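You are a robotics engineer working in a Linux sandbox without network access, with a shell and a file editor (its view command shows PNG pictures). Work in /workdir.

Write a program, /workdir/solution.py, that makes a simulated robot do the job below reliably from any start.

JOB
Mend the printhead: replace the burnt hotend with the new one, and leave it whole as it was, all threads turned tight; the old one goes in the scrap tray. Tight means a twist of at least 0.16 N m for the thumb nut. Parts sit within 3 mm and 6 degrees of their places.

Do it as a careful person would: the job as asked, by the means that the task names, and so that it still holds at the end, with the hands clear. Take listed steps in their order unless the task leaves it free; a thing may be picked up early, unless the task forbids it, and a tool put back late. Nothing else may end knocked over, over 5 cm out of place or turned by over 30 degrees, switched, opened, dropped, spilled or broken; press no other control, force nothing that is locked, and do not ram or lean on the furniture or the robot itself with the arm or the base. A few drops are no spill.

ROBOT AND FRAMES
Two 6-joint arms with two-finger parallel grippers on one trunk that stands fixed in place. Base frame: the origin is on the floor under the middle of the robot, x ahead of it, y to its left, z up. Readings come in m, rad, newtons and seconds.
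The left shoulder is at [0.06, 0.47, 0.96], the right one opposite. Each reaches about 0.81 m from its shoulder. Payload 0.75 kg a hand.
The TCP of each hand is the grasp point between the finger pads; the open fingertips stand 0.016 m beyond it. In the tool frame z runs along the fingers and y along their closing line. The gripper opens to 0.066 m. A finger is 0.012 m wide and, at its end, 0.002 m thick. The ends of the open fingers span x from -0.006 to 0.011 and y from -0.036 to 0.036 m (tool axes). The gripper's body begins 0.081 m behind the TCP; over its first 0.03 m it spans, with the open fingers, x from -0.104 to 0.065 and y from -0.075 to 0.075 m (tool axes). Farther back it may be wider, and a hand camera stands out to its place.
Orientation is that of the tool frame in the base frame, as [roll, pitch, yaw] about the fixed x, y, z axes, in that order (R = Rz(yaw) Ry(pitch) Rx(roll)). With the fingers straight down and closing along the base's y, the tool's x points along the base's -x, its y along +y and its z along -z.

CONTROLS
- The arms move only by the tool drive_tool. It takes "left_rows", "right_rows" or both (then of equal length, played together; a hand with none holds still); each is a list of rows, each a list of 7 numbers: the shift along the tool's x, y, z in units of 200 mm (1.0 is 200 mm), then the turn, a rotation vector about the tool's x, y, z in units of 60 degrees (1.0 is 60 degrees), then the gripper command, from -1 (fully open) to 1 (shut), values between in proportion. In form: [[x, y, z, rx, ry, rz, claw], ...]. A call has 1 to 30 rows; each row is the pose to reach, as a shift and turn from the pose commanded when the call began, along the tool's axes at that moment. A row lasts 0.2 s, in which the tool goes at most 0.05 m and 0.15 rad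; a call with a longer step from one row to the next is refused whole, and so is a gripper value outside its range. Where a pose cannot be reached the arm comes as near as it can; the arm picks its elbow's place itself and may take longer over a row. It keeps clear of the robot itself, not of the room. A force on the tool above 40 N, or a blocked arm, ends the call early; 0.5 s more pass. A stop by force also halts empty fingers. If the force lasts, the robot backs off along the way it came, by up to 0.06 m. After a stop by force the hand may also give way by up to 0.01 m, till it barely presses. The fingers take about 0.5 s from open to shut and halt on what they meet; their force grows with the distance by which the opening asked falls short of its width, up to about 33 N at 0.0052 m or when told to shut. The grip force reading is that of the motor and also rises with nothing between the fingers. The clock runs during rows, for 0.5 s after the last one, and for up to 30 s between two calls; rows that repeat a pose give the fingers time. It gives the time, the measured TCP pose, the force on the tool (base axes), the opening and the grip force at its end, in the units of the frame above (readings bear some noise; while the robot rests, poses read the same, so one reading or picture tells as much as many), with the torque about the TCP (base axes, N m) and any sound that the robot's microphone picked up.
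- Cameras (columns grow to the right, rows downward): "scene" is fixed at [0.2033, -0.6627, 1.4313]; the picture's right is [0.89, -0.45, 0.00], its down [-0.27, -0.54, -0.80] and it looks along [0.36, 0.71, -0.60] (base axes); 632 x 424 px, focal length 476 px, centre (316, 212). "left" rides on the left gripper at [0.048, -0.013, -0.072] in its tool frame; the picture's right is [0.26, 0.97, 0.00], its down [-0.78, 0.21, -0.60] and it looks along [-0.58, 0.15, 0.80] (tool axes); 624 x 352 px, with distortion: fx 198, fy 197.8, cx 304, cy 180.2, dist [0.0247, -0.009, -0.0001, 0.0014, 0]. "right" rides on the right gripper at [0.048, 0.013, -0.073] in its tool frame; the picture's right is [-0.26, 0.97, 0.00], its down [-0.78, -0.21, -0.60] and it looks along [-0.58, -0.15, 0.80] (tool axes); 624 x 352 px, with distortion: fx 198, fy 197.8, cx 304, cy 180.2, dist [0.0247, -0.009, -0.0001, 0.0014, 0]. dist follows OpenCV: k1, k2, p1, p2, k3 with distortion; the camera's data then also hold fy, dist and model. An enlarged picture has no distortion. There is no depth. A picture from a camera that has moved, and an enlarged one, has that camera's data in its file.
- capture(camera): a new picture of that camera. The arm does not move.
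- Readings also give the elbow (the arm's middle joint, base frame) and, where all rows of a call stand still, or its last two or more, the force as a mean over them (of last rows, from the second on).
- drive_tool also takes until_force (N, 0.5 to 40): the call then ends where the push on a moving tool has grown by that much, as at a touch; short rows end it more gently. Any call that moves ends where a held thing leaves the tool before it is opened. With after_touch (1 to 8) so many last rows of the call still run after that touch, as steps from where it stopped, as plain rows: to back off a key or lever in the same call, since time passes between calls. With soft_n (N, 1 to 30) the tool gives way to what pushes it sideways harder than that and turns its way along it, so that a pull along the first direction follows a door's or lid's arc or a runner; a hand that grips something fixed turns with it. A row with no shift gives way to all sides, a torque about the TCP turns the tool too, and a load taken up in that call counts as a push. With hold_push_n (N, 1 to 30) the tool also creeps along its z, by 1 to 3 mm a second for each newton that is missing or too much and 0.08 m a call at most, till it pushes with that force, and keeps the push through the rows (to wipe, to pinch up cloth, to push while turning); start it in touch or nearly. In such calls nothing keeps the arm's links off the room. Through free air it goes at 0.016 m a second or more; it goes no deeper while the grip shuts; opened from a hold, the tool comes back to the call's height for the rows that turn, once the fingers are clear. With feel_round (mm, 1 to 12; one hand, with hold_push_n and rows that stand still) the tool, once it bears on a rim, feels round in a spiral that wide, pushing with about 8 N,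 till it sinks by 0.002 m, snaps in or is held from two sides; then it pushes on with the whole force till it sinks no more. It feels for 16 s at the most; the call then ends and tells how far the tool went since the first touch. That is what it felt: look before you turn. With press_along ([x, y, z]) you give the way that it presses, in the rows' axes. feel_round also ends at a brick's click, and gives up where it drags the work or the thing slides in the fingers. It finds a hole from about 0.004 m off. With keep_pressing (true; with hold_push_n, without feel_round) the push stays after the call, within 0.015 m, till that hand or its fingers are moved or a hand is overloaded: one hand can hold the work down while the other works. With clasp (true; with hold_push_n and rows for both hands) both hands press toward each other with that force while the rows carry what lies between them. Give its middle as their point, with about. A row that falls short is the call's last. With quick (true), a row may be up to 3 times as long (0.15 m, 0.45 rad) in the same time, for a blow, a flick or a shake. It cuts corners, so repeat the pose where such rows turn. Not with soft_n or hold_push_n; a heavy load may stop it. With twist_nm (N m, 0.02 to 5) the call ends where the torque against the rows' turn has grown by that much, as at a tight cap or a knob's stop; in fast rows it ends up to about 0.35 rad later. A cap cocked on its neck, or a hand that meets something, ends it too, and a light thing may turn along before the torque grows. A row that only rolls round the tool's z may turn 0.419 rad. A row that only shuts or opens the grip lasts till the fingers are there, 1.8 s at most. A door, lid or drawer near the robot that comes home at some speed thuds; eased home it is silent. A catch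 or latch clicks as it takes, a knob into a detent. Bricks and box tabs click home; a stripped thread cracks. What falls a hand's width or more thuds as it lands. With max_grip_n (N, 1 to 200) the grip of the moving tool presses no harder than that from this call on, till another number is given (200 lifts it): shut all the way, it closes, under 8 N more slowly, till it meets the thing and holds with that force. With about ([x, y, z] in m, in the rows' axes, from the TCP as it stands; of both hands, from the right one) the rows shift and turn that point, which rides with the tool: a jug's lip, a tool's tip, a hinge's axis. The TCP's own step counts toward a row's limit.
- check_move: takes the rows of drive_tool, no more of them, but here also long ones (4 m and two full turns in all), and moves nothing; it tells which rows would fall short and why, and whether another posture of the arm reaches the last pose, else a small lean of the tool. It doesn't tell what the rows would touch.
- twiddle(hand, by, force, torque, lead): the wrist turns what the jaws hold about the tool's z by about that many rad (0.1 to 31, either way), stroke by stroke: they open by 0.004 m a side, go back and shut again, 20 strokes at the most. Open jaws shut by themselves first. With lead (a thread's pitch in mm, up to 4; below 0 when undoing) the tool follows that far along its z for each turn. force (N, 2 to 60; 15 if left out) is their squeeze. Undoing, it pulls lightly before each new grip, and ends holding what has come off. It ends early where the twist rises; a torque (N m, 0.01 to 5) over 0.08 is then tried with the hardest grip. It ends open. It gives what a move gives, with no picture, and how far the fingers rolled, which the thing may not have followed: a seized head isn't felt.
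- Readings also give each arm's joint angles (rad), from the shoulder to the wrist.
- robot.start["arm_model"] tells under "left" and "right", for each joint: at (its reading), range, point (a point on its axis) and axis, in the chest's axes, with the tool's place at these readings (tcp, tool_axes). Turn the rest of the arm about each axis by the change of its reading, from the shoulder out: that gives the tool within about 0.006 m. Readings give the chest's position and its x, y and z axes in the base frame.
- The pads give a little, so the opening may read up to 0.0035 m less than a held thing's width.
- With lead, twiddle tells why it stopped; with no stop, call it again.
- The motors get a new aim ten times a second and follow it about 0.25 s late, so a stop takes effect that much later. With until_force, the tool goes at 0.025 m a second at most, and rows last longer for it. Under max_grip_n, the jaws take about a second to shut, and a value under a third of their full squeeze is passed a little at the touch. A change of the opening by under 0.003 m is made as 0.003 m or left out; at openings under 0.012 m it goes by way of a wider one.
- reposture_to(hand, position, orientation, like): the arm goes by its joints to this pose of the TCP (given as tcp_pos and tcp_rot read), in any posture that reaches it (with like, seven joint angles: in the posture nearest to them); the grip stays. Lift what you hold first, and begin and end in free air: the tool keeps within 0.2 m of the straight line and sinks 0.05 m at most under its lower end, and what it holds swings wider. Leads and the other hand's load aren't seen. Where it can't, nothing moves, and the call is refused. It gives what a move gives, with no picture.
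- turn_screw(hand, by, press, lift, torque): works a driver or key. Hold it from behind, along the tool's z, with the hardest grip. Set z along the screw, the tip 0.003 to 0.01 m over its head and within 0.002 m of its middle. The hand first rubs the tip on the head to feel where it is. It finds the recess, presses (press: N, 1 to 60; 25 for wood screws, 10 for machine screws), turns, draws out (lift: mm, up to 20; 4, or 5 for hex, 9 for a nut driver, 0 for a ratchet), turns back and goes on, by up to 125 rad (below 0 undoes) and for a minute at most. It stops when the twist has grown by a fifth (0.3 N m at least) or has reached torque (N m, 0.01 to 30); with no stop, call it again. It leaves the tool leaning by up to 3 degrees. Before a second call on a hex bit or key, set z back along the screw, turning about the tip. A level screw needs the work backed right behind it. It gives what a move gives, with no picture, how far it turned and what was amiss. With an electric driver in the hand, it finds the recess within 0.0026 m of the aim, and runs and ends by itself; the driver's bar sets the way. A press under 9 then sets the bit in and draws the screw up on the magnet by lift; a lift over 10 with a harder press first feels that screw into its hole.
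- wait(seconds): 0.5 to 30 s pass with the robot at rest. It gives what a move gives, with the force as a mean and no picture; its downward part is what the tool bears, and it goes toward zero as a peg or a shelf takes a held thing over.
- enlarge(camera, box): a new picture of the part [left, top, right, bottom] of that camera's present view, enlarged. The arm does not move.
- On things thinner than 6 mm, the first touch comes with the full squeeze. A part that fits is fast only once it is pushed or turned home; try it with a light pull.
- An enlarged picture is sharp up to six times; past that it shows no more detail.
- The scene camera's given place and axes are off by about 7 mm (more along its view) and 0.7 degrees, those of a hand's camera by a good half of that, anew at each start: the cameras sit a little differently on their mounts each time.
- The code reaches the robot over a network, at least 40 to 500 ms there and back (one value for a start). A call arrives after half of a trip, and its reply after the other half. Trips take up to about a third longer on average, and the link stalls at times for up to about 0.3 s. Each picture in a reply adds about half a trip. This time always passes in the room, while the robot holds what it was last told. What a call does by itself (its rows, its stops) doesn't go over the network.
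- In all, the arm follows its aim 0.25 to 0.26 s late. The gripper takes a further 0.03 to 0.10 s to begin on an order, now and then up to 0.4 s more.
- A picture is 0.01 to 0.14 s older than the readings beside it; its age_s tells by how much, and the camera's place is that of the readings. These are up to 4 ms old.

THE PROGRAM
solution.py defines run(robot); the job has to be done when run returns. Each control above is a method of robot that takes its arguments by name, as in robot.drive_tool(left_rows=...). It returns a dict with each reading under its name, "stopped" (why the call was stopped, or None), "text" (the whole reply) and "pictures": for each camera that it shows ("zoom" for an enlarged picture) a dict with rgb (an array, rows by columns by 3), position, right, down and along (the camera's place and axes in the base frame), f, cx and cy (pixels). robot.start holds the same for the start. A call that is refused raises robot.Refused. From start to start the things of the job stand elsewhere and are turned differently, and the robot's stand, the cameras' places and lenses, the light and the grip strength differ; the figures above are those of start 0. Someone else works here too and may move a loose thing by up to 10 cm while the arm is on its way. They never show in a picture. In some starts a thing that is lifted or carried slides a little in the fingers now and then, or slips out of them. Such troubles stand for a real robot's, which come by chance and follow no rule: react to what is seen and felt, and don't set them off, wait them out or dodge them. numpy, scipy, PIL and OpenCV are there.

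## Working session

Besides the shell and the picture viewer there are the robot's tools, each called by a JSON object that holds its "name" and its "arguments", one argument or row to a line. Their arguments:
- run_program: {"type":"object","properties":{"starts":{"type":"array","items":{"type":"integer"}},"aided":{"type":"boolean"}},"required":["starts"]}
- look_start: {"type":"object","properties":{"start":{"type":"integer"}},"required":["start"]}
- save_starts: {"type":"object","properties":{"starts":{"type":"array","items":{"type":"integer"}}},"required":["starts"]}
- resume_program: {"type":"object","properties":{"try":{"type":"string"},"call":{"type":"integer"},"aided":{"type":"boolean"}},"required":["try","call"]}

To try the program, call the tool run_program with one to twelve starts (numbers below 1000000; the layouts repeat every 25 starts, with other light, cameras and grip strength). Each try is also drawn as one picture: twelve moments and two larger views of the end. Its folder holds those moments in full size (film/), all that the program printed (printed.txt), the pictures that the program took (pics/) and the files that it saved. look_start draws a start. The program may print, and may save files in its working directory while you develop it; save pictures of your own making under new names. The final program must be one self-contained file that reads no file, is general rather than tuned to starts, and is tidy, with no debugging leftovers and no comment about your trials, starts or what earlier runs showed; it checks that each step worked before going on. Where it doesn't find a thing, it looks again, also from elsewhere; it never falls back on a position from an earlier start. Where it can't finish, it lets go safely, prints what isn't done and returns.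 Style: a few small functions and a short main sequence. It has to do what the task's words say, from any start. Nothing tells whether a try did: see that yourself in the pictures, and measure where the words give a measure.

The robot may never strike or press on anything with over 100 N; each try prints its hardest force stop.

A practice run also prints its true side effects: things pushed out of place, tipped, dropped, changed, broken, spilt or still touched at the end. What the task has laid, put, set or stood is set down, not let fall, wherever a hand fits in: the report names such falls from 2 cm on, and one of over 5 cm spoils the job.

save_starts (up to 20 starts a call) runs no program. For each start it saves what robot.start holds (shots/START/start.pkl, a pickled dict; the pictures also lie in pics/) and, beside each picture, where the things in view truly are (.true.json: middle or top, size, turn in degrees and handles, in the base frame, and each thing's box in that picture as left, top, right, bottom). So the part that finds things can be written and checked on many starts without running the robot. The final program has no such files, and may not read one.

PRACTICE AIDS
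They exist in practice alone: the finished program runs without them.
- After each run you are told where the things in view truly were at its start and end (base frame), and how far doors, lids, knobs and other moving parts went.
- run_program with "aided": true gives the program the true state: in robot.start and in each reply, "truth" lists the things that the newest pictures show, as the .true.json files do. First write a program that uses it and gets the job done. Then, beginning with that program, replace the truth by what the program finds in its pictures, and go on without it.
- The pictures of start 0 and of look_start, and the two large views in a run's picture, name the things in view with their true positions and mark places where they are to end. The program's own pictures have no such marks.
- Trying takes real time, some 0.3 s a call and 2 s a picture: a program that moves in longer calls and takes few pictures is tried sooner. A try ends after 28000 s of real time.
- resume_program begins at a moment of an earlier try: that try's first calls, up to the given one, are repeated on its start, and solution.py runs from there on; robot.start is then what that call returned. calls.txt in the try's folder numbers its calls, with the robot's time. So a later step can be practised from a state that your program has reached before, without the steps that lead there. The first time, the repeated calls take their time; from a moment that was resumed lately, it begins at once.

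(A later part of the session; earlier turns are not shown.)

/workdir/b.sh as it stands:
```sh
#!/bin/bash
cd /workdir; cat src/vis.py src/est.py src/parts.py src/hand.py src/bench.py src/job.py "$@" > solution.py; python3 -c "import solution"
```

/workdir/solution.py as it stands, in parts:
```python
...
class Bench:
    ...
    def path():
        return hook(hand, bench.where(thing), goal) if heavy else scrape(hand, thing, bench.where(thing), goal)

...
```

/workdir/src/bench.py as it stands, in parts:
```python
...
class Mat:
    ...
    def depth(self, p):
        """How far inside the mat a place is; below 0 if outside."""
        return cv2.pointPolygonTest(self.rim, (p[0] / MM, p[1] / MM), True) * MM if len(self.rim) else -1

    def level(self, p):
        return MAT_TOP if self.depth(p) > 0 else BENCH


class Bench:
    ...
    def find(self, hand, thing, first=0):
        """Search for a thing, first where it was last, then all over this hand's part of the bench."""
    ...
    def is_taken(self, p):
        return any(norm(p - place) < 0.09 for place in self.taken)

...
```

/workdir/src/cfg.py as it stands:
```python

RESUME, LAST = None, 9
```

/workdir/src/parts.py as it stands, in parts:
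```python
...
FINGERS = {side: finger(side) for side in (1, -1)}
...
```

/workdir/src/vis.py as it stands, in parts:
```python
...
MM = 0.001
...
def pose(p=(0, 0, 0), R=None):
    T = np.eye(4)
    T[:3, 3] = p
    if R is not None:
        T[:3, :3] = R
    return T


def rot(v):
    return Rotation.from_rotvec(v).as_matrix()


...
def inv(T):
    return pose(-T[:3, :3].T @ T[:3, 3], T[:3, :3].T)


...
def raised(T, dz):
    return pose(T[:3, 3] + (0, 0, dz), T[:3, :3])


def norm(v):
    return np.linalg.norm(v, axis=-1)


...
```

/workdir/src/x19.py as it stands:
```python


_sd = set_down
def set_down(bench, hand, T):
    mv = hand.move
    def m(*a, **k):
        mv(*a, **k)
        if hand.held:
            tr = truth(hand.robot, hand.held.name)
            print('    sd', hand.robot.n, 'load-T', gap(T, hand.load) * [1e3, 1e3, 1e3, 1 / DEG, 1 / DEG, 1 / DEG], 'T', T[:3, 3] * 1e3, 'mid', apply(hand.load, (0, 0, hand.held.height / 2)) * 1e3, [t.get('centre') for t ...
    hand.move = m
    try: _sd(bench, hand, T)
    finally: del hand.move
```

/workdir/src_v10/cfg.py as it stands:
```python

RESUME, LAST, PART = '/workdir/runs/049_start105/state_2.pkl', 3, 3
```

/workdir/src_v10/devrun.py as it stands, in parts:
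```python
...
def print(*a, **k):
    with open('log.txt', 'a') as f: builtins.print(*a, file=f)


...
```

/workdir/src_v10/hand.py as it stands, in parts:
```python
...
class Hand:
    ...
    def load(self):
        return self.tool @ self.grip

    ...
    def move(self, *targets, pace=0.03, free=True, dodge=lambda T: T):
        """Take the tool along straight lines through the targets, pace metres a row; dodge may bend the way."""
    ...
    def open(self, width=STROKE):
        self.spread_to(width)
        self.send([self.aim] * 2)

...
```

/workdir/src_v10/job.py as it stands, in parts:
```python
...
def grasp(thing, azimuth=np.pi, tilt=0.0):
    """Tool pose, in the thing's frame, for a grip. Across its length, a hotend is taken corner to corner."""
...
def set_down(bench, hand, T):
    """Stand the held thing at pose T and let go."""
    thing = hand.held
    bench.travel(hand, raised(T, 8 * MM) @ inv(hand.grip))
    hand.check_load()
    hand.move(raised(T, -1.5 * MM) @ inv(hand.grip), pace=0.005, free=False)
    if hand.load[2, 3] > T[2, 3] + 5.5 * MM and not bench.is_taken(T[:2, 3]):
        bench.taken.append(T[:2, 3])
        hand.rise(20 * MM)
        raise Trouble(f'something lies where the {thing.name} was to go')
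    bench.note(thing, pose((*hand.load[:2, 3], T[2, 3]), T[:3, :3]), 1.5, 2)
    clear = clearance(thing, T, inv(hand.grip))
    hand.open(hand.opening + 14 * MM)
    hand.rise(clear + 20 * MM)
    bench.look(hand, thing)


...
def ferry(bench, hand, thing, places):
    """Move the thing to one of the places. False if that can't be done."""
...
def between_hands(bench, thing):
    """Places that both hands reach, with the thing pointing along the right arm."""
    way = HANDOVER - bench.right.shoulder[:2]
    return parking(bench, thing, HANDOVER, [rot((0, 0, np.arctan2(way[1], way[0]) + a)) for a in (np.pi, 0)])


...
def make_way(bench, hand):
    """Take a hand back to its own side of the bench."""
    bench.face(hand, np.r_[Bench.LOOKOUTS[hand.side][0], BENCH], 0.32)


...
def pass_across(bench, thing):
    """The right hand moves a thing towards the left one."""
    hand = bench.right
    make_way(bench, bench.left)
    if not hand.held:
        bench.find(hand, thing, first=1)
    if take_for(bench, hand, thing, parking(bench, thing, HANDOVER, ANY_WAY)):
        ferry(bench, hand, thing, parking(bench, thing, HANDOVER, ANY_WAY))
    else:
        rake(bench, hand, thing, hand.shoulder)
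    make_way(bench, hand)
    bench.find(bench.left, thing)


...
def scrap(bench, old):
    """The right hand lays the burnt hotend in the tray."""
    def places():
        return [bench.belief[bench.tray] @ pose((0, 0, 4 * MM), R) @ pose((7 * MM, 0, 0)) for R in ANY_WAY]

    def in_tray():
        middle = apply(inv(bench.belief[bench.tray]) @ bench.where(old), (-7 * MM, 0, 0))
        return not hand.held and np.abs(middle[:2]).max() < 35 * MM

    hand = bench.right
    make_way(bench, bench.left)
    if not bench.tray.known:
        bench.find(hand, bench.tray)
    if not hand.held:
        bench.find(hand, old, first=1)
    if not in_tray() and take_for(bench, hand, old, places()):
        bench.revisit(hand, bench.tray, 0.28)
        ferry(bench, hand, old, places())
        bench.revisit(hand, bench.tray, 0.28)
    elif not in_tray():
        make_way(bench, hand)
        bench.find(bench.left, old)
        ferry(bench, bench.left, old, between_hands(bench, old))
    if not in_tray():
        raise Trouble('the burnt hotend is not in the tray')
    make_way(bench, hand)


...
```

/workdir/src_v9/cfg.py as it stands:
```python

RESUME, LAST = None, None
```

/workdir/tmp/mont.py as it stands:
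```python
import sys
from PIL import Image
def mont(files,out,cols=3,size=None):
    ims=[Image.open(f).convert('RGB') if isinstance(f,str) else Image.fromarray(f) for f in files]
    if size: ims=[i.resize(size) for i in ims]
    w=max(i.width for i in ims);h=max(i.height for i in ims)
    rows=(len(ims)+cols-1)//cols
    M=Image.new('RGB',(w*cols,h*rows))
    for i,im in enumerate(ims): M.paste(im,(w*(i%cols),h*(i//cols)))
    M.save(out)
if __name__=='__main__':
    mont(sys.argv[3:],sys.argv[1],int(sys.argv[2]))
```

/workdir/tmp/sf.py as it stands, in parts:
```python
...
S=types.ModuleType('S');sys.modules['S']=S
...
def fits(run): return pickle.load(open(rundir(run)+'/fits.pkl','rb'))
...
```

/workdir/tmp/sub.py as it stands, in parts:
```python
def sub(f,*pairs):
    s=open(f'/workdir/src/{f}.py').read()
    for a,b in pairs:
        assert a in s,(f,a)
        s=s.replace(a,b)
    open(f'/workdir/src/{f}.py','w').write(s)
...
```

```bash
cd /workdir/tmp; cat > hmap.py <<'E'
from sf import *
import time
def state(p):
    class Up(pickle.Unpickler):
        def persistent_load(s,k): return None if k=='spy' else S.FINGERS[int(k[1:])] if k in('F1','F-1') else getattr(S,k)
    return Up(open(p,'rb')).load()[1][0]
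b=state(sys.argv[1]); old=b.old; old.on_stand=None
way=S.HANDOVER-b.right.shoulder[:2]; R=S.rot((0,0,np.arctan2(way[1],way[0])+np.pi))
print('y\\x '+' '.join(f'{x*100:2.0f}' for x in np.arange(.42,.68,.02)))
for y in np.arange(.2,-.09,-.02):
    row=''
    for x in np.arange(.42,.68,.02):
        p=np.array([x,y]); T=S.pose((x,y,b.mat.level(p)),R)
        free=S.norm(p-b.left.shoulder[:2])<0.61 and abs(b.mat.depth(p))>old.radius+0.012
        l=b.fits(b.left,T@S.grasp(old),old,.014)
        r=next((t for t in range(0,56,5) if b.fits(b.right,T@S.grasp(old,np.pi,t*S.DEG),old,.003)),None)
        row+=' '+('  ' if not l else '..' if r is None else f'{r:2d}' if free else '__')
    print(f'{y*100:3.0f}',row)
print(old.radius)
E
OMP_NUM_THREADS=1 python3 hmap.py ../runs/053_start116/state_7.pkl
```

```text
y\x 42 44 46 48 50 52 54 56 58 60 62 64 66 68
 20  .. .. .. .. .. .. .. .. ..               
 18  55 .. .. .. .. .. .. .. ..               
 16  45 __ .. .. .. .. .. ..                  
 14  35 __ __ __ .. .. ..                     
 12  __ __ __ __ __ .. ..                     
 10  __ __ __ __ __ __                        
  8  __ __ __ __ 35                           
  6  __ __ __ __                              
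  4  __ __ __                                 
  2  __ __                                    
  0  __                                       
 -2                                           
 -4                                           
 -6                                           
 -8                                           
0.032447187859658964
```

```bash
cd /workdir; cp -r src src_v11; PYTHONPATH=tmp python3 - <<'E'
from sub import *
sub('job',("""    hand.move(raised(T, -1.5 * MM) @ inv(hand.grip), pace=0.005, free=False)
    if hand.load[2, 3] > T[2, 3] + 5.5 * MM and not bench.is_taken(T[:2, 3]):
""","""    for _ in range(2):
        hand.move(raised(T, -1.5 * MM) @ inv(hand.grip), pace=0.005, free=False)
        if hand.load[2, 3] < T[2, 3] + 2.5 * MM:
            break
    if hand.load[2, 3] > T[2, 3] + 9 * MM and not bench.is_taken(T[:2, 3]):
"""),
("""    hand = bench.right
    make_way(bench, bench.left)
    if not bench.tray.known:
""","""    hand = bench.right
    if bench.left.held:
        take_off(bench, old)
    make_way(bench, bench.left)
    if not bench.tray.known:
"""),
("""        bench.find(bench.left, old)
        ferry(bench, bench.left, old, between_hands(bench, old))
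""","""        bench.find(bench.left, old)
        bench.taken.clear()
        ferry(bench, bench.left, old, between_hands(bench, old))
"""))
E
cat > src/x20.py <<'E'


_take = take_off
def take_off(bench, part):
    if part is bench.old and not bench.taken and part.on_stand is not None:
        bench.taken.append(np.array([0.492, 0.062]))
    _take(bench, part)
E
echo -e "\nRESUME, LAST = '/workdir/runs/053_start116/state_7.pkl', 9" > src/cfg.py; ./b.sh src/devrun.py src/x19.py src/x20.py src/cfg.py; grep "checkpoint 7" runs/053_start116/log.txt
```

```text
== checkpoint 7 call 198 time 398.6 cpu 27 17:47:10
```

{"name": "resume_program", "arguments": {
  "try": "053_start116",
  "call": 198,
  "aided": true
}}

```text
start 116: the program ran to its end; ended at 549 s after 76 calls; force stops 0; side effects: none; picture: runs/054_start116/film.png
truly, at the start (base frame, m): print head stand middle [0.529, 0.385, 0.782], turned -90.0 degrees; new hotend middle [0.664, 0.05, 0.76], turned 92.0 degrees; clamp plate middle [0.529, 0.395, 0.788], turned -90.0 degrees; heat sink fan middle [0.529, 0.395, 0.799], turned -90.0 degrees; fan guard middle [0.529, 0.395, 0.811], turned -90.0 degrees; air duct middle [0.53, 0.434, 0.776], turned -90.0 degrees; thumb nut middle [0.549, 0.375, 0.821], turned -90.0 degrees; thumb nut middle [0.509, 0.415, 0.821], turned -90.0 degrees; scrap tray top [0.666, -0.332, 0.752], turned -90.0 degrees; print head board middle [0.595, -0.137, 0.744], turned -90.0 degrees
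truly, at the end (base frame, m): print head stand middle [0.527, 0.387, 0.782], turned -89.0 degrees; new hotend middle [0.664, 0.05, 0.76], turned 92.0 degrees; clamp plate middle [0.617, 0.507, 0.744], turned -89.0 degrees; heat sink fan middle [0.642, 0.405, 0.747], turned -89.0 degrees; fan guard middle [0.526, 0.261, 0.744], turned -89.0 degrees; air duct middle [0.516, 0.5, 0.755], turned -89.0 degrees; thumb nut middle [0.44, 0.503, 0.746], turned -117.0 degrees; thumb nut middle [0.431, 0.316, 0.746], turned -76.0 degrees; burnt hotend middle [0.662, -0.333, 0.764], turned -142.0 degrees; scrap tray top [0.666, -0.332, 0.752], turned -90.0 degrees; scrap tray middle [0.666, -0.332, 0.763], turned -90.0 degrees; print head board middle [0.595, -0.137, 0.744], turned -90.0 degrees; print head leaflet middle [0.862, -0.15, 0.873], turned -90.0 degrees
DONE 274 549.3
```

```bash
cd /workdir; ./b.sh; grep -v "match\|survey" runs/054_start116/log.txt | cut -c1-200 | head -50
```

```text
=== 7 take_off burnt hotend
> pick_up call 198 t=0 left burnt hotend
  load 211 burnt hotend 0.96 [0.53 0.19 0.17] [-0.47 -0.05  0.01] open 0.0228
> set_down call 211 t=417.4 left
    sd 212 load-T [-1.22  3.33 16.67  0.19 -0.36 -0.32] T [452.45 182.45 739.7 ] mid [451.15 185.74 768.22] [[0.453, 0.185, 0.766]] F [-3.6, 2.3, -2.2] err [  30.75   -3.71    8.47 -118.89  -12.59  -3
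  load 213 burnt hotend 0.92 [0.02 0.11 0.04] [0.05 0.12 0.18] open 0.0228
    sd 214 load-T [ 1.98 -0.22  2.24 -0.14 -0.44  0.02] T [452.45 182.45 739.7 ] mid [454.33 182.26 753.79] [[0.456, 0.181, 0.752]] F [0.3, -0.4, 2.5] err [  30.75   -3.75    8.5  -118.89  -12.59  -37
    burnt hotend at [453.97 182.37 751.58] -126.7 | true ([0.456, 0.181, 0.752], 56.0, 90)
== checkpoint 8 call 217 time 429.9 cpu 2 17:59:32
=== 8 scrap burnt hotend
  recognise 221 burnt hotend [444. 170. 756.] True 0 [([0.456, 0.181, 0.752], 90)]
  recognise 225 burnt hotend [460. 192. 756.] True 0 [([0.456, 0.181, 0.752], 90)]
> pick_up call 225 t=451.6 left burnt hotend
  load 237 burnt hotend 0.91 [ 0.18  0.01 -0.24] [0.3  0.42 0.07] open 0.0228
> set_down call 237 t=476.4 left
    sd 238 load-T [-1.44  1.72  1.84  0.39  0.49 -0.29] T [492.45  62.45 747.7 ] mid [491.1   64.09 761.39] [[0.492, 0.063, 0.76]] F [15.0, -14.5, 0.8] err [  29.97   -0.53    9.23 -117.06  -14.29  -3
  load 239 burnt hotend 0.92 [ 0.06 -0.08 -0.22] [-0.01 -0.07 -0.17] open 0.0228
    sd 240 load-T [ 2.11 -0.71  4.21 -0.08 -0.4  -0.27] T [492.45  62.45 747.7 ] mid [494.47  61.75 763.76] [[0.496, 0.061, 0.762]] F [-13.9, 11.9, 0.6] err [  29.97   -0.53    9.23 -117.11  -14.29  -
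    sd 241 load-T [ 3.   -1.41  3.2  -0.02 -0.33 -0.07] T [492.45  62.45 747.7 ] mid [495.38  61.05 762.75] [[0.496, 0.061, 0.761]] F [-10.5, 8.7, -1.3] err [  29.97   -0.53    9.23 -117.11  -14.29  -
> recover call 244 t=487.8 left
> recover call 245 t=490.0 right
Trying again: the burnt hotend is not in the tray.
  recognise 251 burnt hotend [490.  57. 764.] True 0 [([0.496, 0.06, 0.76], 90)]
> pick_up call 251 t=500.9 right burnt hotend
  load 261 burnt hotend 0.96 [-2.69  0.17 -2.64] [-0.15 -0.3  -0.05] open 0.0228
> set_down call 263 t=527.0 right
    sd 264 load-T [ 0.09  3.41 20.35  0.61 -0.04  0.03] T [ 657.98 -327.43  752.06] mid [ 658.06 -324.14  784.26] [[0.663, -0.331, 0.79]] F [7.4, 3.3, -1.6] err [ -5.63   7.34   5.32  18.6   -9.65 -23
  load 265 burnt hotend 0.96 [ 0.1   0.03 -0.2 ] [ 0.16 -0.02 -0.02] open 0.0228
    sd 266 load-T [-0.09  1.26 -5.41  0.14  0.11  0.21] T [ 657.98 -327.43  752.06] mid [ 657.91 -326.19  758.49] [[0.662, -0.333, 0.764]] F [1.4, -0.2, 0.7] err [ -5.63   7.27   5.08  18.6   -9.58 -2
    burnt hotend at [ 658.75 -326.02  763.88] 131.4 | true ([0.662, -0.333, 0.764], -142.0, 90)
== checkpoint 9 call 272 time 545.7 cpu 21 18:01:18
```

```bash
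cd /workdir; ./b.sh; cp solution.py final_055.py; diff final_052.py solution.py; grep -n -i -E "open\(['\"]|pickle|truth|debug|start [0-9]" solution.py
```

```text
1349,1350c1349,1353
<     hand.move(raised(T, -1.5 * MM) @ inv(hand.grip), pace=0.005, free=False)
<     if hand.load[2, 3] > T[2, 3] + 5.5 * MM and not bench.is_taken(T[:2, 3]):
---
>     for _ in range(2):
>         hand.move(raised(T, -1.5 * MM) @ inv(hand.grip), pace=0.005, free=False)
>         if hand.load[2, 3] < T[2, 3] + 2.5 * MM:
>             break
>     if hand.load[2, 3] > T[2, 3] + 9 * MM and not bench.is_taken(T[:2, 3]):
1739a1743,1744
>     if bench.left.held:
>         take_off(bench, old)
1751a1757
>         bench.taken.clear()
```

{"name": "run_program", "arguments": {
  "starts": [120,121,122,123,124,125,126,127,128,129]
}}

```text
start 120: the program ran to its end; ended at 1106 s after 568 calls; force stops 0; side effects: none; picture: runs/055_start120/film.png
truly, at the start (base frame, m): print head stand middle [0.516, 0.284, 0.782], turned -100.0 degrees; new hotend middle [0.647, 0.044, 0.76], turned 92.0 degrees; clamp plate middle [0.517, 0.294, 0.788], turned -100.0 degrees; heat sink fan middle [0.517, 0.294, 0.799], turned -100.0 degrees; fan guard middle [0.517, 0.294, 0.811], turned -100.0 degrees; air duct middle [0.524, 0.333, 0.776], turned -100.0 degrees; thumb nut middle [0.534, 0.271, 0.821], turned -100.0 degrees; thumb nut middle [0.501, 0.317, 0.821], turned -100.0 degrees; scrap tray top [0.65, -0.338, 0.752], turned -90.0 degrees; print head board middle [0.578, -0.143, 0.744], turned -90.0 degrees
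truly, at the end (base frame, m): print head stand middle [0.515, 0.286, 0.782], turned -99.0 degrees; clamp plate middle [0.516, 0.296, 0.788], turned -99.0 degrees; heat sink fan middle [0.517, 0.296, 0.799], turned -99.0 degrees; fan guard middle [0.517, 0.296, 0.811], turned -99.0 degrees; air duct middle [0.522, 0.334, 0.776], turned -99.0 degrees; thumb nut middle [0.533, 0.273, 0.821], turned -130.0 degrees; thumb nut middle [0.5, 0.319, 0.821], turned -103.0 degrees; burnt hotend middle [0.643, -0.34, 0.764], turned -150.0 degrees; scrap tray top [0.65, -0.338, 0.752], turned -90.0 degrees; scrap tray middle [0.65, -0.338, 0.763], turned -90.0 degrees; print head board middle [0.578, -0.143, 0.744], turned -90.0 degrees; print head leaflet middle [0.856, -0.175, 0.873], turned -91.0 degrees
Trying again: the burnt hotend is not where it was.
The printhead is mended.

start 121: the program ran to its end; ended at 1005 s after 555 calls; force stops 0; side effects: none; picture: runs/055_start121/film.png
truly, at the start (base frame, m): print head stand middle [0.583, 0.28, 0.782], turned -105.0 degrees; new hotend middle [0.651, 0.061, 0.76], turned 93.0 degrees; clamp plate middle [0.585, 0.289, 0.788], turned -105.0 degrees; heat sink fan middle [0.585, 0.289, 0.799], turned -105.0 degrees; fan guard middle [0.585, 0.289, 0.811], turned -105.0 degrees; air duct middle [0.596, 0.327, 0.776], turned -105.0 degrees; thumb nut middle [0.599, 0.265, 0.821], turned -105.0 degrees; thumb nut middle [0.571, 0.314, 0.821], turned -105.0 degrees; scrap tray top [0.659, -0.32, 0.752], turned -89.0 degrees; print head board middle [0.585, -0.127, 0.744], turned -89.0 degrees
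truly, at the end (base frame, m): print head stand middle [0.579, 0.283, 0.782], turned -104.0 degrees; clamp plate middle [0.582, 0.292, 0.788], turned -104.0 degrees; heat sink fan middle [0.582, 0.292, 0.799], turned -104.0 degrees; fan guard middle [0.582, 0.292, 0.811], turned -104.0 degrees; air duct middle [0.591, 0.33, 0.776], turned -104.0 degrees; thumb nut middle [0.596, 0.268, 0.821], turned -102.0 degrees; thumb nut middle [0.567, 0.317, 0.821], turned -108.0 degrees; burnt hotend middle [0.663, -0.318, 0.764], turned 11.0 degrees; scrap tray top [0.659, -0.32, 0.752], turned -89.0 degrees; scrap tray middle [0.659, -0.32, 0.763], turned -89.0 degrees; print head board middle [0.585, -0.127, 0.744], turned -89.0 degrees; print head leaflet middle [0.86, -0.113, 0.873], turned -91.0 degrees
The printhead is mended.

start 122: the program ran to its end; ended at 1113 s after 560 calls; force stops 0; side effects: none; picture: runs/055_start122/film.png
truly, at the start (base frame, m): print head stand middle [0.567, 0.366, 0.782], turned -74.0 degrees; new hotend middle [0.658, 0.059, 0.76], turned 90.0 degrees; clamp plate middle [0.564, 0.375, 0.788], turned -74.0 degrees; heat sink fan middle [0.564, 0.375, 0.799], turned -74.0 degrees; fan guard middle [0.564, 0.375, 0.811], turned -74.0 degrees; air duct middle [0.553, 0.413, 0.776], turned -74.0 degrees; thumb nut middle [0.589, 0.362, 0.821], turned -74.0 degrees; thumb nut middle [0.539, 0.389, 0.821], turned -74.0 degrees; burnt hotend middle [0.562, 0.382, 0.772], turned -32.0 degrees; scrap tray top [0.644, -0.323, 0.752], turned -92.0 degrees; print head board middle [0.581, -0.126, 0.744], turned -92.0 degrees
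truly, at the end (base frame, m): print head stand middle [0.563, 0.37, 0.782], turned -74.0 degrees; new hotend middle [0.558, 0.386, 0.772], turned -85.0 degrees; clamp plate middle [0.56, 0.38, 0.788], turned -74.0 degrees; heat sink fan middle [0.56, 0.379, 0.799], turned -74.0 degrees; fan guard middle [0.56, 0.379, 0.811], turned -73.0 degrees; air duct middle [0.549, 0.417, 0.776], turned -74.0 degrees; thumb nut middle [0.585, 0.366, 0.821], turned -50.0 degrees; thumb nut middle [0.535, 0.393, 0.821], turned -53.0 degrees; burnt hotend middle [0.641, -0.325, 0.764], turned -136.0 degrees; scrap tray top [0.644, -0.323, 0.752], turned -92.0 degrees; scrap tray middle [0.644, -0.323, 0.763], turned -92.0 degrees; print head board middle [0.581, -0.126, 0.744], turned -92.0 degrees; print head leaflet middle [0.859, -0.14, 0.873], turned -89.0 degrees
Trying again: the burnt hotend is not where it was.
The printhead is mended.

start 123: the program ran to its end; ended at 1238 s after 629 calls; force stops 0; side effects: none; picture: runs/055_start123/film.png
truly, at the start (base frame, m): print head stand middle [0.575, 0.448, 0.782], turned -119.0 degrees; new hotend middle [0.643, 0.069, 0.76], turned 93.0 degrees; clamp plate middle [0.579, 0.456, 0.788], turned -119.0 degrees; heat sink fan middle [0.579, 0.456, 0.799], turned -119.0 degrees; fan guard middle [0.579, 0.456, 0.811], turned -119.0 degrees; air duct middle [0.598, 0.49, 0.776], turned -119.0 degrees; thumb nut middle [0.587, 0.429, 0.821], turned -119.0 degrees; thumb nut middle [0.572, 0.484, 0.821], turned -119.0 degrees; scrap tray top [0.647, -0.313, 0.752], turned -89.0 degrees; print head board middle [0.575, -0.119, 0.744], turned -89.0 degrees
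truly, at the end (base frame, m): print head stand middle [0.569, 0.449, 0.782], turned -117.0 degrees; new hotend middle [0.576, 0.464, 0.772], turned 70.0 degrees; clamp plate middle [0.574, 0.458, 0.788], turned -116.0 degrees; heat sink fan middle [0.573, 0.458, 0.799], turned -116.0 degrees; fan guard middle [0.573, 0.457, 0.811], turned -117.0 degrees; air duct middle [0.591, 0.493, 0.776], turned -117.0 degrees; thumb nut middle [0.582, 0.431, 0.821], turned -146.0 degrees; thumb nut middle [0.564, 0.484, 0.821], turned -144.0 degrees; burnt hotend middle [0.641, -0.313, 0.764], turned -174.0 degrees; scrap tray top [0.647, -0.313, 0.752], turned -89.0 degrees; scrap tray middle [0.647, -0.313, 0.763], turned -89.0 degrees; print head board middle [0.575, -0.119, 0.744], turned -89.0 degrees; print head leaflet middle [0.844, -0.137, 0.873], turned -91.0 degrees
The printhead is mended.

start 124: the program ran to its end; ended at 1117 s after 647 calls; force stops 0; side effects: none; picture: runs/055_start124/film.png
truly, at the start (base frame, m): print head stand middle [0.517, 0.344, 0.782], turned -64.0 degrees; new hotend middle [0.65, 0.063, 0.76], turned 91.0 degrees; clamp plate middle [0.513, 0.353, 0.788], turned -64.0 degrees; heat sink fan middle [0.513, 0.353, 0.799], turned -64.0 degrees; fan guard middle [0.513, 0.353, 0.811], turned -64.0 degrees; air duct middle [0.496, 0.388, 0.776], turned -64.0 degrees; thumb nut middle [0.54, 0.344, 0.821], turned -64.0 degrees; thumb nut middle [0.486, 0.362, 0.821], turned -64.0 degrees; burnt hotend middle [0.51, 0.359, 0.772], turned 139.0 degrees; scrap tray top [0.645, -0.319, 0.752], turned -91.0 degrees; print head board middle [0.578, -0.123, 0.744], turned -91.0 degrees
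truly, at the end (base frame, m): print head stand middle [0.515, 0.347, 0.782], turned -65.0 degrees; new hotend middle [0.507, 0.362, 0.772], turned 89.0 degrees; clamp plate middle [0.51, 0.356, 0.788], turned -65.0 degrees; heat sink fan middle [0.511, 0.356, 0.799], turned -65.0 degrees; fan guard middle [0.511, 0.356, 0.811], turned -65.0 degrees; air duct middle [0.494, 0.391, 0.776], turned -65.0 degrees; thumb nut middle [0.537, 0.346, 0.821], turned -29.0 degrees; thumb nut middle [0.484, 0.365, 0.821], turned -42.0 degrees; burnt hotend middle [0.642, -0.315, 0.764], turned 134.0 degrees; scrap tray top [0.645, -0.319, 0.752], turned -91.0 degrees; scrap tray middle [0.645, -0.319, 0.763], turned -91.0 degrees; print head board middle [0.578, -0.123, 0.744], turned -91.0 degrees; print head leaflet middle [0.855, -0.187, 0.873], turned -90.0 degrees
Trying again: the clamp plate is not where it was.
The printhead is mended.

start 125: the program ran to its end; ended at 1031 s after 549 calls; force stops 0; side effects: none; picture: runs/055_start125/film.png
truly, at the start (base frame, m): print head stand middle [0.478, 0.362, 0.782], turned -95.0 degrees; new hotend middle [0.658, 0.059, 0.76], turned 93.0 degrees; clamp plate middle [0.479, 0.372, 0.788], turned -95.0 degrees; heat sink fan middle [0.479, 0.372, 0.799], turned -95.0 degrees; fan guard middle [0.479, 0.372, 0.811], turned -95.0 degrees; air duct middle [0.483, 0.411, 0.776], turned -95.0 degrees; thumb nut middle [0.498, 0.351, 0.821], turned -95.0 degrees; thumb nut middle [0.461, 0.394, 0.821], turned -95.0 degrees; scrap tray top [0.665, -0.323, 0.752], turned -89.0 degrees; print head board middle [0.591, -0.129, 0.744], turned -89.0 degrees
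truly, at the end (base frame, m): print head stand middle [0.476, 0.365, 0.782], turned -93.0 degrees; clamp plate middle [0.476, 0.375, 0.788], turned -92.0 degrees; heat sink fan middle [0.476, 0.375, 0.799], turned -93.0 degrees; fan guard middle [0.476, 0.375, 0.811], turned -93.0 degrees; air duct middle [0.478, 0.414, 0.776], turned -93.0 degrees; thumb nut middle [0.495, 0.354, 0.821], turned -79.0 degrees; thumb nut middle [0.457, 0.396, 0.821], turned -86.0 degrees; burnt hotend middle [0.659, -0.324, 0.764], turned -153.0 degrees; scrap tray top [0.665, -0.323, 0.752], turned -89.0 degrees; scrap tray middle [0.665, -0.323, 0.763], turned -89.0 degrees; print head board middle [0.591, -0.129, 0.744], turned -89.0 degrees; print head leaflet middle [0.862, -0.15, 0.873], turned -90.0 degrees
The printhead is mended.

start 126: the program ran to its end; ended at 1171 s after 546 calls; force stops 0; side effects: none; picture: runs/055_start126/film.png
truly, at the start (base frame, m): print head stand middle [0.561, 0.337, 0.782], turned -92.0 degrees; new hotend middle [0.663, 0.066, 0.76], turned 89.0 degrees; clamp plate middle [0.562, 0.347, 0.788], turned -92.0 degrees; heat sink fan middle [0.562, 0.347, 0.799], turned -92.0 degrees; fan guard middle [0.562, 0.347, 0.811], turned -92.0 degrees; air duct middle [0.563, 0.386, 0.776], turned -92.0 degrees; thumb nut middle [0.581, 0.326, 0.821], turned -92.0 degrees; thumb nut middle [0.542, 0.368, 0.821], turned -92.0 degrees; scrap tray top [0.644, -0.316, 0.752], turned -93.0 degrees; print head board middle [0.584, -0.118, 0.744], turned -93.0 degrees
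truly, at the end (base frame, m): print head stand middle [0.556, 0.342, 0.782], turned -91.0 degrees; clamp plate middle [0.557, 0.351, 0.788], turned -90.0 degrees; heat sink fan middle [0.557, 0.352, 0.799], turned -90.0 degrees; fan guard middle [0.556, 0.352, 0.811], turned -90.0 degrees; air duct middle [0.557, 0.391, 0.776], turned -91.0 degrees; thumb nut middle [0.576, 0.332, 0.821], turned -82.0 degrees; thumb nut middle [0.537, 0.372, 0.821], turned -152.0 degrees; burnt hotend middle [0.642, -0.314, 0.764], turned 148.0 degrees; scrap tray top [0.644, -0.316, 0.752], turned -93.0 degrees; scrap tray middle [0.644, -0.316, 0.763], turned -93.0 degrees; print head board middle [0.584, -0.118, 0.744], turned -93.0 degrees; print head leaflet middle [0.862, -0.15, 0.873], turned -90.0 degrees
The printhead is mended.

start 127: the program ran to its end; ended at 974 s after 548 calls; force stops 0; side effects: none; picture: runs/055_start127/film.png
truly, at the start (base frame, m): print head stand middle [0.516, 0.411, 0.782], turned -83.0 degrees; new hotend middle [0.657, 0.052, 0.76], turned 91.0 degrees; clamp plate middle [0.515, 0.421, 0.788], turned -83.0 degrees; heat sink fan middle [0.515, 0.421, 0.799], turned -83.0 degrees; fan guard middle [0.515, 0.421, 0.811], turned -83.0 degrees; air duct middle [0.51, 0.459, 0.776], turned -83.0 degrees; thumb nut middle [0.537, 0.403, 0.821], turned -83.0 degrees; thumb nut middle [0.492, 0.438, 0.821], turned -83.0 degrees; burnt hotend middle [0.514, 0.428, 0.772], turned 59.0 degrees; scrap tray top [0.65, -0.33, 0.752], turned -91.0 degrees; print head board middle [0.584, -0.134, 0.744], turned -91.0 degrees
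truly, at the end (base frame, m): print head stand middle [0.512, 0.412, 0.782], turned -83.0 degrees; clamp plate middle [0.511, 0.422, 0.788], turned -83.0 degrees; heat sink fan middle [0.511, 0.422, 0.799], turned -83.0 degrees; fan guard middle [0.511, 0.422, 0.811], turned -83.0 degrees; air duct middle [0.506, 0.46, 0.776], turned -83.0 degrees; thumb nut middle [0.533, 0.404, 0.821], turned -82.0 degrees; thumb nut middle [0.489, 0.439, 0.821], turned -77.0 degrees; burnt hotend middle [0.646, -0.33, 0.764], turned -166.0 degrees; scrap tray top [0.65, -0.33, 0.752], turned -91.0 degrees; scrap tray middle [0.65, -0.33, 0.763], turned -91.0 degrees; print head board middle [0.584, -0.134, 0.744], turned -91.0 degrees; print head leaflet middle [0.862, -0.15, 0.873], turned -90.0 degrees
The printhead is mended.

start 128: the program ran to its end; ended at 1209 s after 546 calls; force stops 0; side effects: none; picture: runs/055_start128/film.png
truly, at the start (base frame, m): print head stand middle [0.494, 0.303, 0.782], turned -74.0 degrees; new hotend middle [0.658, 0.059, 0.76], turned 90.0 degrees; clamp plate middle [0.491, 0.312, 0.788], turned -74.0 degrees; heat sink fan middle [0.491, 0.312, 0.799], turned -74.0 degrees; fan guard middle [0.491, 0.312, 0.811], turned -74.0 degrees; air duct middle [0.48, 0.35, 0.776], turned -74.0 degrees; thumb nut middle [0.516, 0.299, 0.821], turned -74.0 degrees; thumb nut middle [0.466, 0.326, 0.821], turned -74.0 degrees; scrap tray top [0.648, -0.323, 0.752], turned -92.0 degrees; print head board middle [0.583, -0.126, 0.744], turned -92.0 degrees
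truly, at the end (base frame, m): print head stand middle [0.493, 0.306, 0.782], turned -73.0 degrees; clamp plate middle [0.491, 0.315, 0.788], turned -73.0 degrees; heat sink fan middle [0.49, 0.315, 0.799], turned -74.0 degrees; fan guard middle [0.49, 0.315, 0.811], turned -73.0 degrees; air duct middle [0.479, 0.353, 0.776], turned -74.0 degrees; thumb nut middle [0.515, 0.302, 0.821], turned -42.0 degrees; thumb nut middle [0.465, 0.329, 0.821], turned -43.0 degrees; burnt hotend middle [0.642, -0.322, 0.764], turned -179.0 degrees; scrap tray top [0.648, -0.323, 0.752], turned -92.0 degrees; scrap tray middle [0.648, -0.323, 0.763], turned -92.0 degrees; print head board middle [0.583, -0.126, 0.744], turned -92.0 degrees; print head leaflet middle [0.862, -0.15, 0.873], turned -90.0 degrees
The printhead is mended.

start 129: the program ran to its end; ended at 990 s after 554 calls; force stops 0; side effects: none; picture: runs/055_start129/film.png
truly, at the start (base frame, m): print head stand middle [0.461, 0.282, 0.782], turned -81.0 degrees; new hotend middle [0.649, 0.051, 0.76], turned 93.0 degrees; clamp plate middle [0.459, 0.291, 0.788], turned -81.0 degrees; heat sink fan middle [0.459, 0.291, 0.799], turned -81.0 degrees; fan guard middle [0.459, 0.291, 0.811], turned -81.0 degrees; air duct middle [0.454, 0.33, 0.776], turned -81.0 degrees; thumb nut middle [0.482, 0.275, 0.821], turned -81.0 degrees; thumb nut middle [0.437, 0.308, 0.821], turned -81.0 degrees; scrap tray top [0.655, -0.331, 0.752], turned -89.0 degrees; print head board middle [0.582, -0.137, 0.744], turned -89.0 degrees
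truly, at the end (base frame, m): print head stand middle [0.459, 0.288, 0.782], turned -83.0 degrees; clamp plate middle [0.458, 0.298, 0.788], turned -83.0 degrees; heat sink fan middle [0.458, 0.298, 0.799], turned -83.0 degrees; fan guard middle [0.457, 0.299, 0.811], turned -82.0 degrees; air duct middle [0.453, 0.337, 0.776], turned -83.0 degrees; thumb nut middle [0.48, 0.281, 0.821], turned -59.0 degrees; thumb nut middle [0.435, 0.315, 0.821], turned -66.0 degrees; burnt hotend middle [0.65, -0.33, 0.764], turned -180.0 degrees; scrap tray top [0.655, -0.331, 0.752], turned -89.0 degrees; scrap tray middle [0.655, -0.331, 0.763], turned -89.0 degrees; print head board middle [0.582, -0.137, 0.744], turned -89.0 degrees; print head leaflet middle [0.855, -0.108, 0.873], turned -90.0 degrees
Trying again: the new hotend is not where it was.
The printhead is mended.
```

```bash
cd /workdir; cmp solution.py final_055.py && echo "solution.py is the version just run"; python3 - <<'E'
import sys,glob; sys.path.insert(0,'tmp')
from mont import mont
from PIL import Image, ImageDraw
import numpy as np
ims=[]
for s in range(120,130):
    d=f'runs/055_start{s}'
    last=sorted(glob.glob(d+'/pics/*_zoom.png'),key=lambda s:int(s.split('/')[-1].split('_')[0]))[-1]
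    for p in (last,sorted(glob.glob(d+'/film/*.png'))[-1]):
        im=Image.open(p).convert('RGB').resize((470,280)); ImageDraw.Draw(im).text((4,4),str(s),fill=(255,0,0)); ims.append(np.array(im))
mont(ims,'tmp/a.png',4)
E
awk '{printf "%s:%s:%s ", $1,$2,substr($4,1,1)} END{print ""}' runs/055_start126/calls.txt | fold -w 220 | tail -8
```

```text
solution.py is the version just run
:d 417:863.8:d 418:865.7:d 419:867.6:d 420:869.5:d 421:870.0:e 422:870.8:e 423:873.0:d 424:874.5:d 425:876.6:d 426:877.0:e 427:879.3:d 428:879.6:e 429:882.1:d 430:882.5:e 431:884.8:d 432:887.0:d 433:889.1:d 434:889.5:e 4
35:897.0:d 436:901.1:d 437:901.5:e 438:907.5:d 439:911.6:d 440:912.0:e 441:917.7:d 442:921.8:d 443:922.3:e 444:924.5:d 445:931.6:d 446:936.0:d 447:936.3:e 448:943.4:d 449:947.3:d 450:947.7:e 451:955.6:d 452:959.8:d 453:9
60.2:e 454:962.3:d 455:964.2:d 456:973.9:d 457:976.4:d 458:976.7:e 459:978.5:d 460:979.8:d 461:981.1:d 462:982.5:d 463:983.9:d 464:985.2:d 465:986.6:d 466:987.9:d 467:989.4:d 468:994.3:d 469:994.7:e 470:998.2:d 471:998.7
:e 472:1001.4:d 473:1001.7:e 474:1004.3:d 475:1006.5:d 476:1008.0:d 477:1010.1:d 478:1010.5:e 479:1014.4:d 480:1014.9:e 481:1015.4:e 482:1017.6:d 483:1019.5:d 484:1021.5:d 485:1023.7:d 486:1025.6:d 487:1027.5:d 488:1028.
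0:e 489:1028.6:e 490:1030.7:d 491:1032.2:d 492:1034.4:d 493:1034.8:e 494:1037.0:d 495:1037.4:e 496:1039.9:d 497:1040.3:e 498:1042.6:d 499:1044.9:d 500:1046.8:d 501:1048.7:d 502:1049.1:e 503:1054.6:d 504:1058.7:d 505:1059
.0:e 506:1064.5:d 507:1068.4:d 508:1068.8:e 509:1071.0:d 510:1077.5:d 511:1081.6:d 512:1082.0:e 513:1084.2:d 514:1089.5:d 515:1093.7:d 516:1094.1:e 517:1096.2:d 518:1098.2:d 519:1100.0:d 520:1102.0:d 521:1108.0:d 522:111
2.1:d 523:1112.5:e 524:1114.8:d 525:1120.6:d 526:1124.6:d 527:1125.0:e 528:1127.2:d 529:1138.5:d 530:1141.5:d 531:1141.9:e 532:1144.2:d 533:1146.1:d 534:1147.6:d 535:1149.0:d 536:1150.4:d 537:1151.7:d 538:1153.0:d 539:11
54.3:d 540:1155.6:d 541:1156.9:d 542:1158.5:d 543:1163.3:d 544:1163.7:e 545:1168.8:d 546:1170.8:d 
```

View /workdir/tmp/a.png

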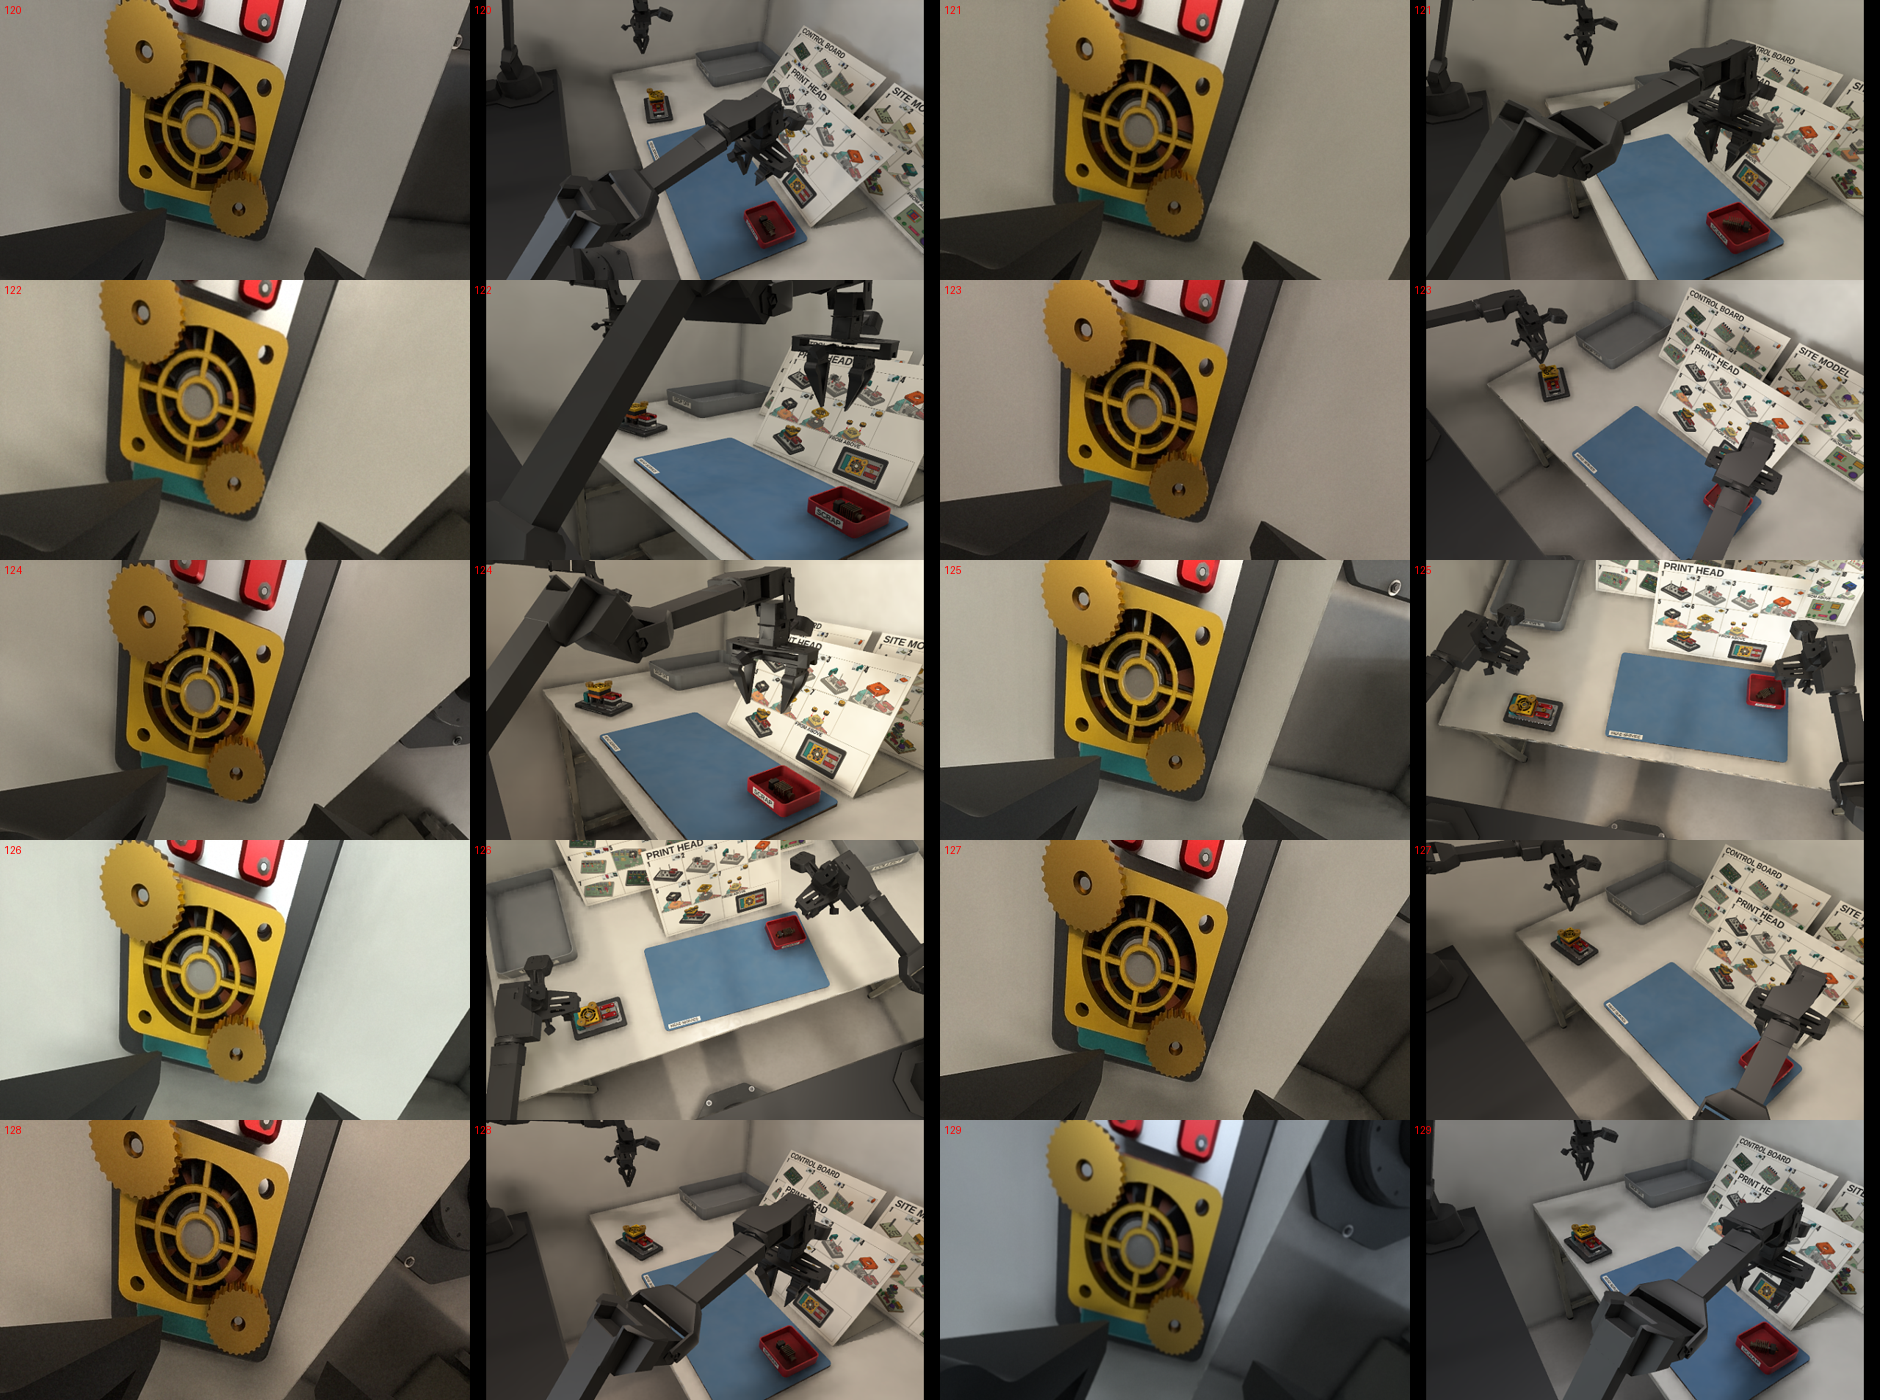

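```bash
cd /workdir; cmp solution.py final_055.py && echo identical; python3 -m py_compile solution.py && echo compiles; wc -l solution.py; grep -nE "open\(|pickle|truth|imwrite|np\.load|np\.save" solution.py | head
```

```text
identical
compiles
1838 solution.py
810:    def open(self, width=STROKE):
1359:    hand.open(hand.opening + 14 * MM)
1486:    hand.open()
1688:        hand.open(span(part))
1788:        hand.open(hand.opening + 12 * MM)
1792:        hand.open()
```

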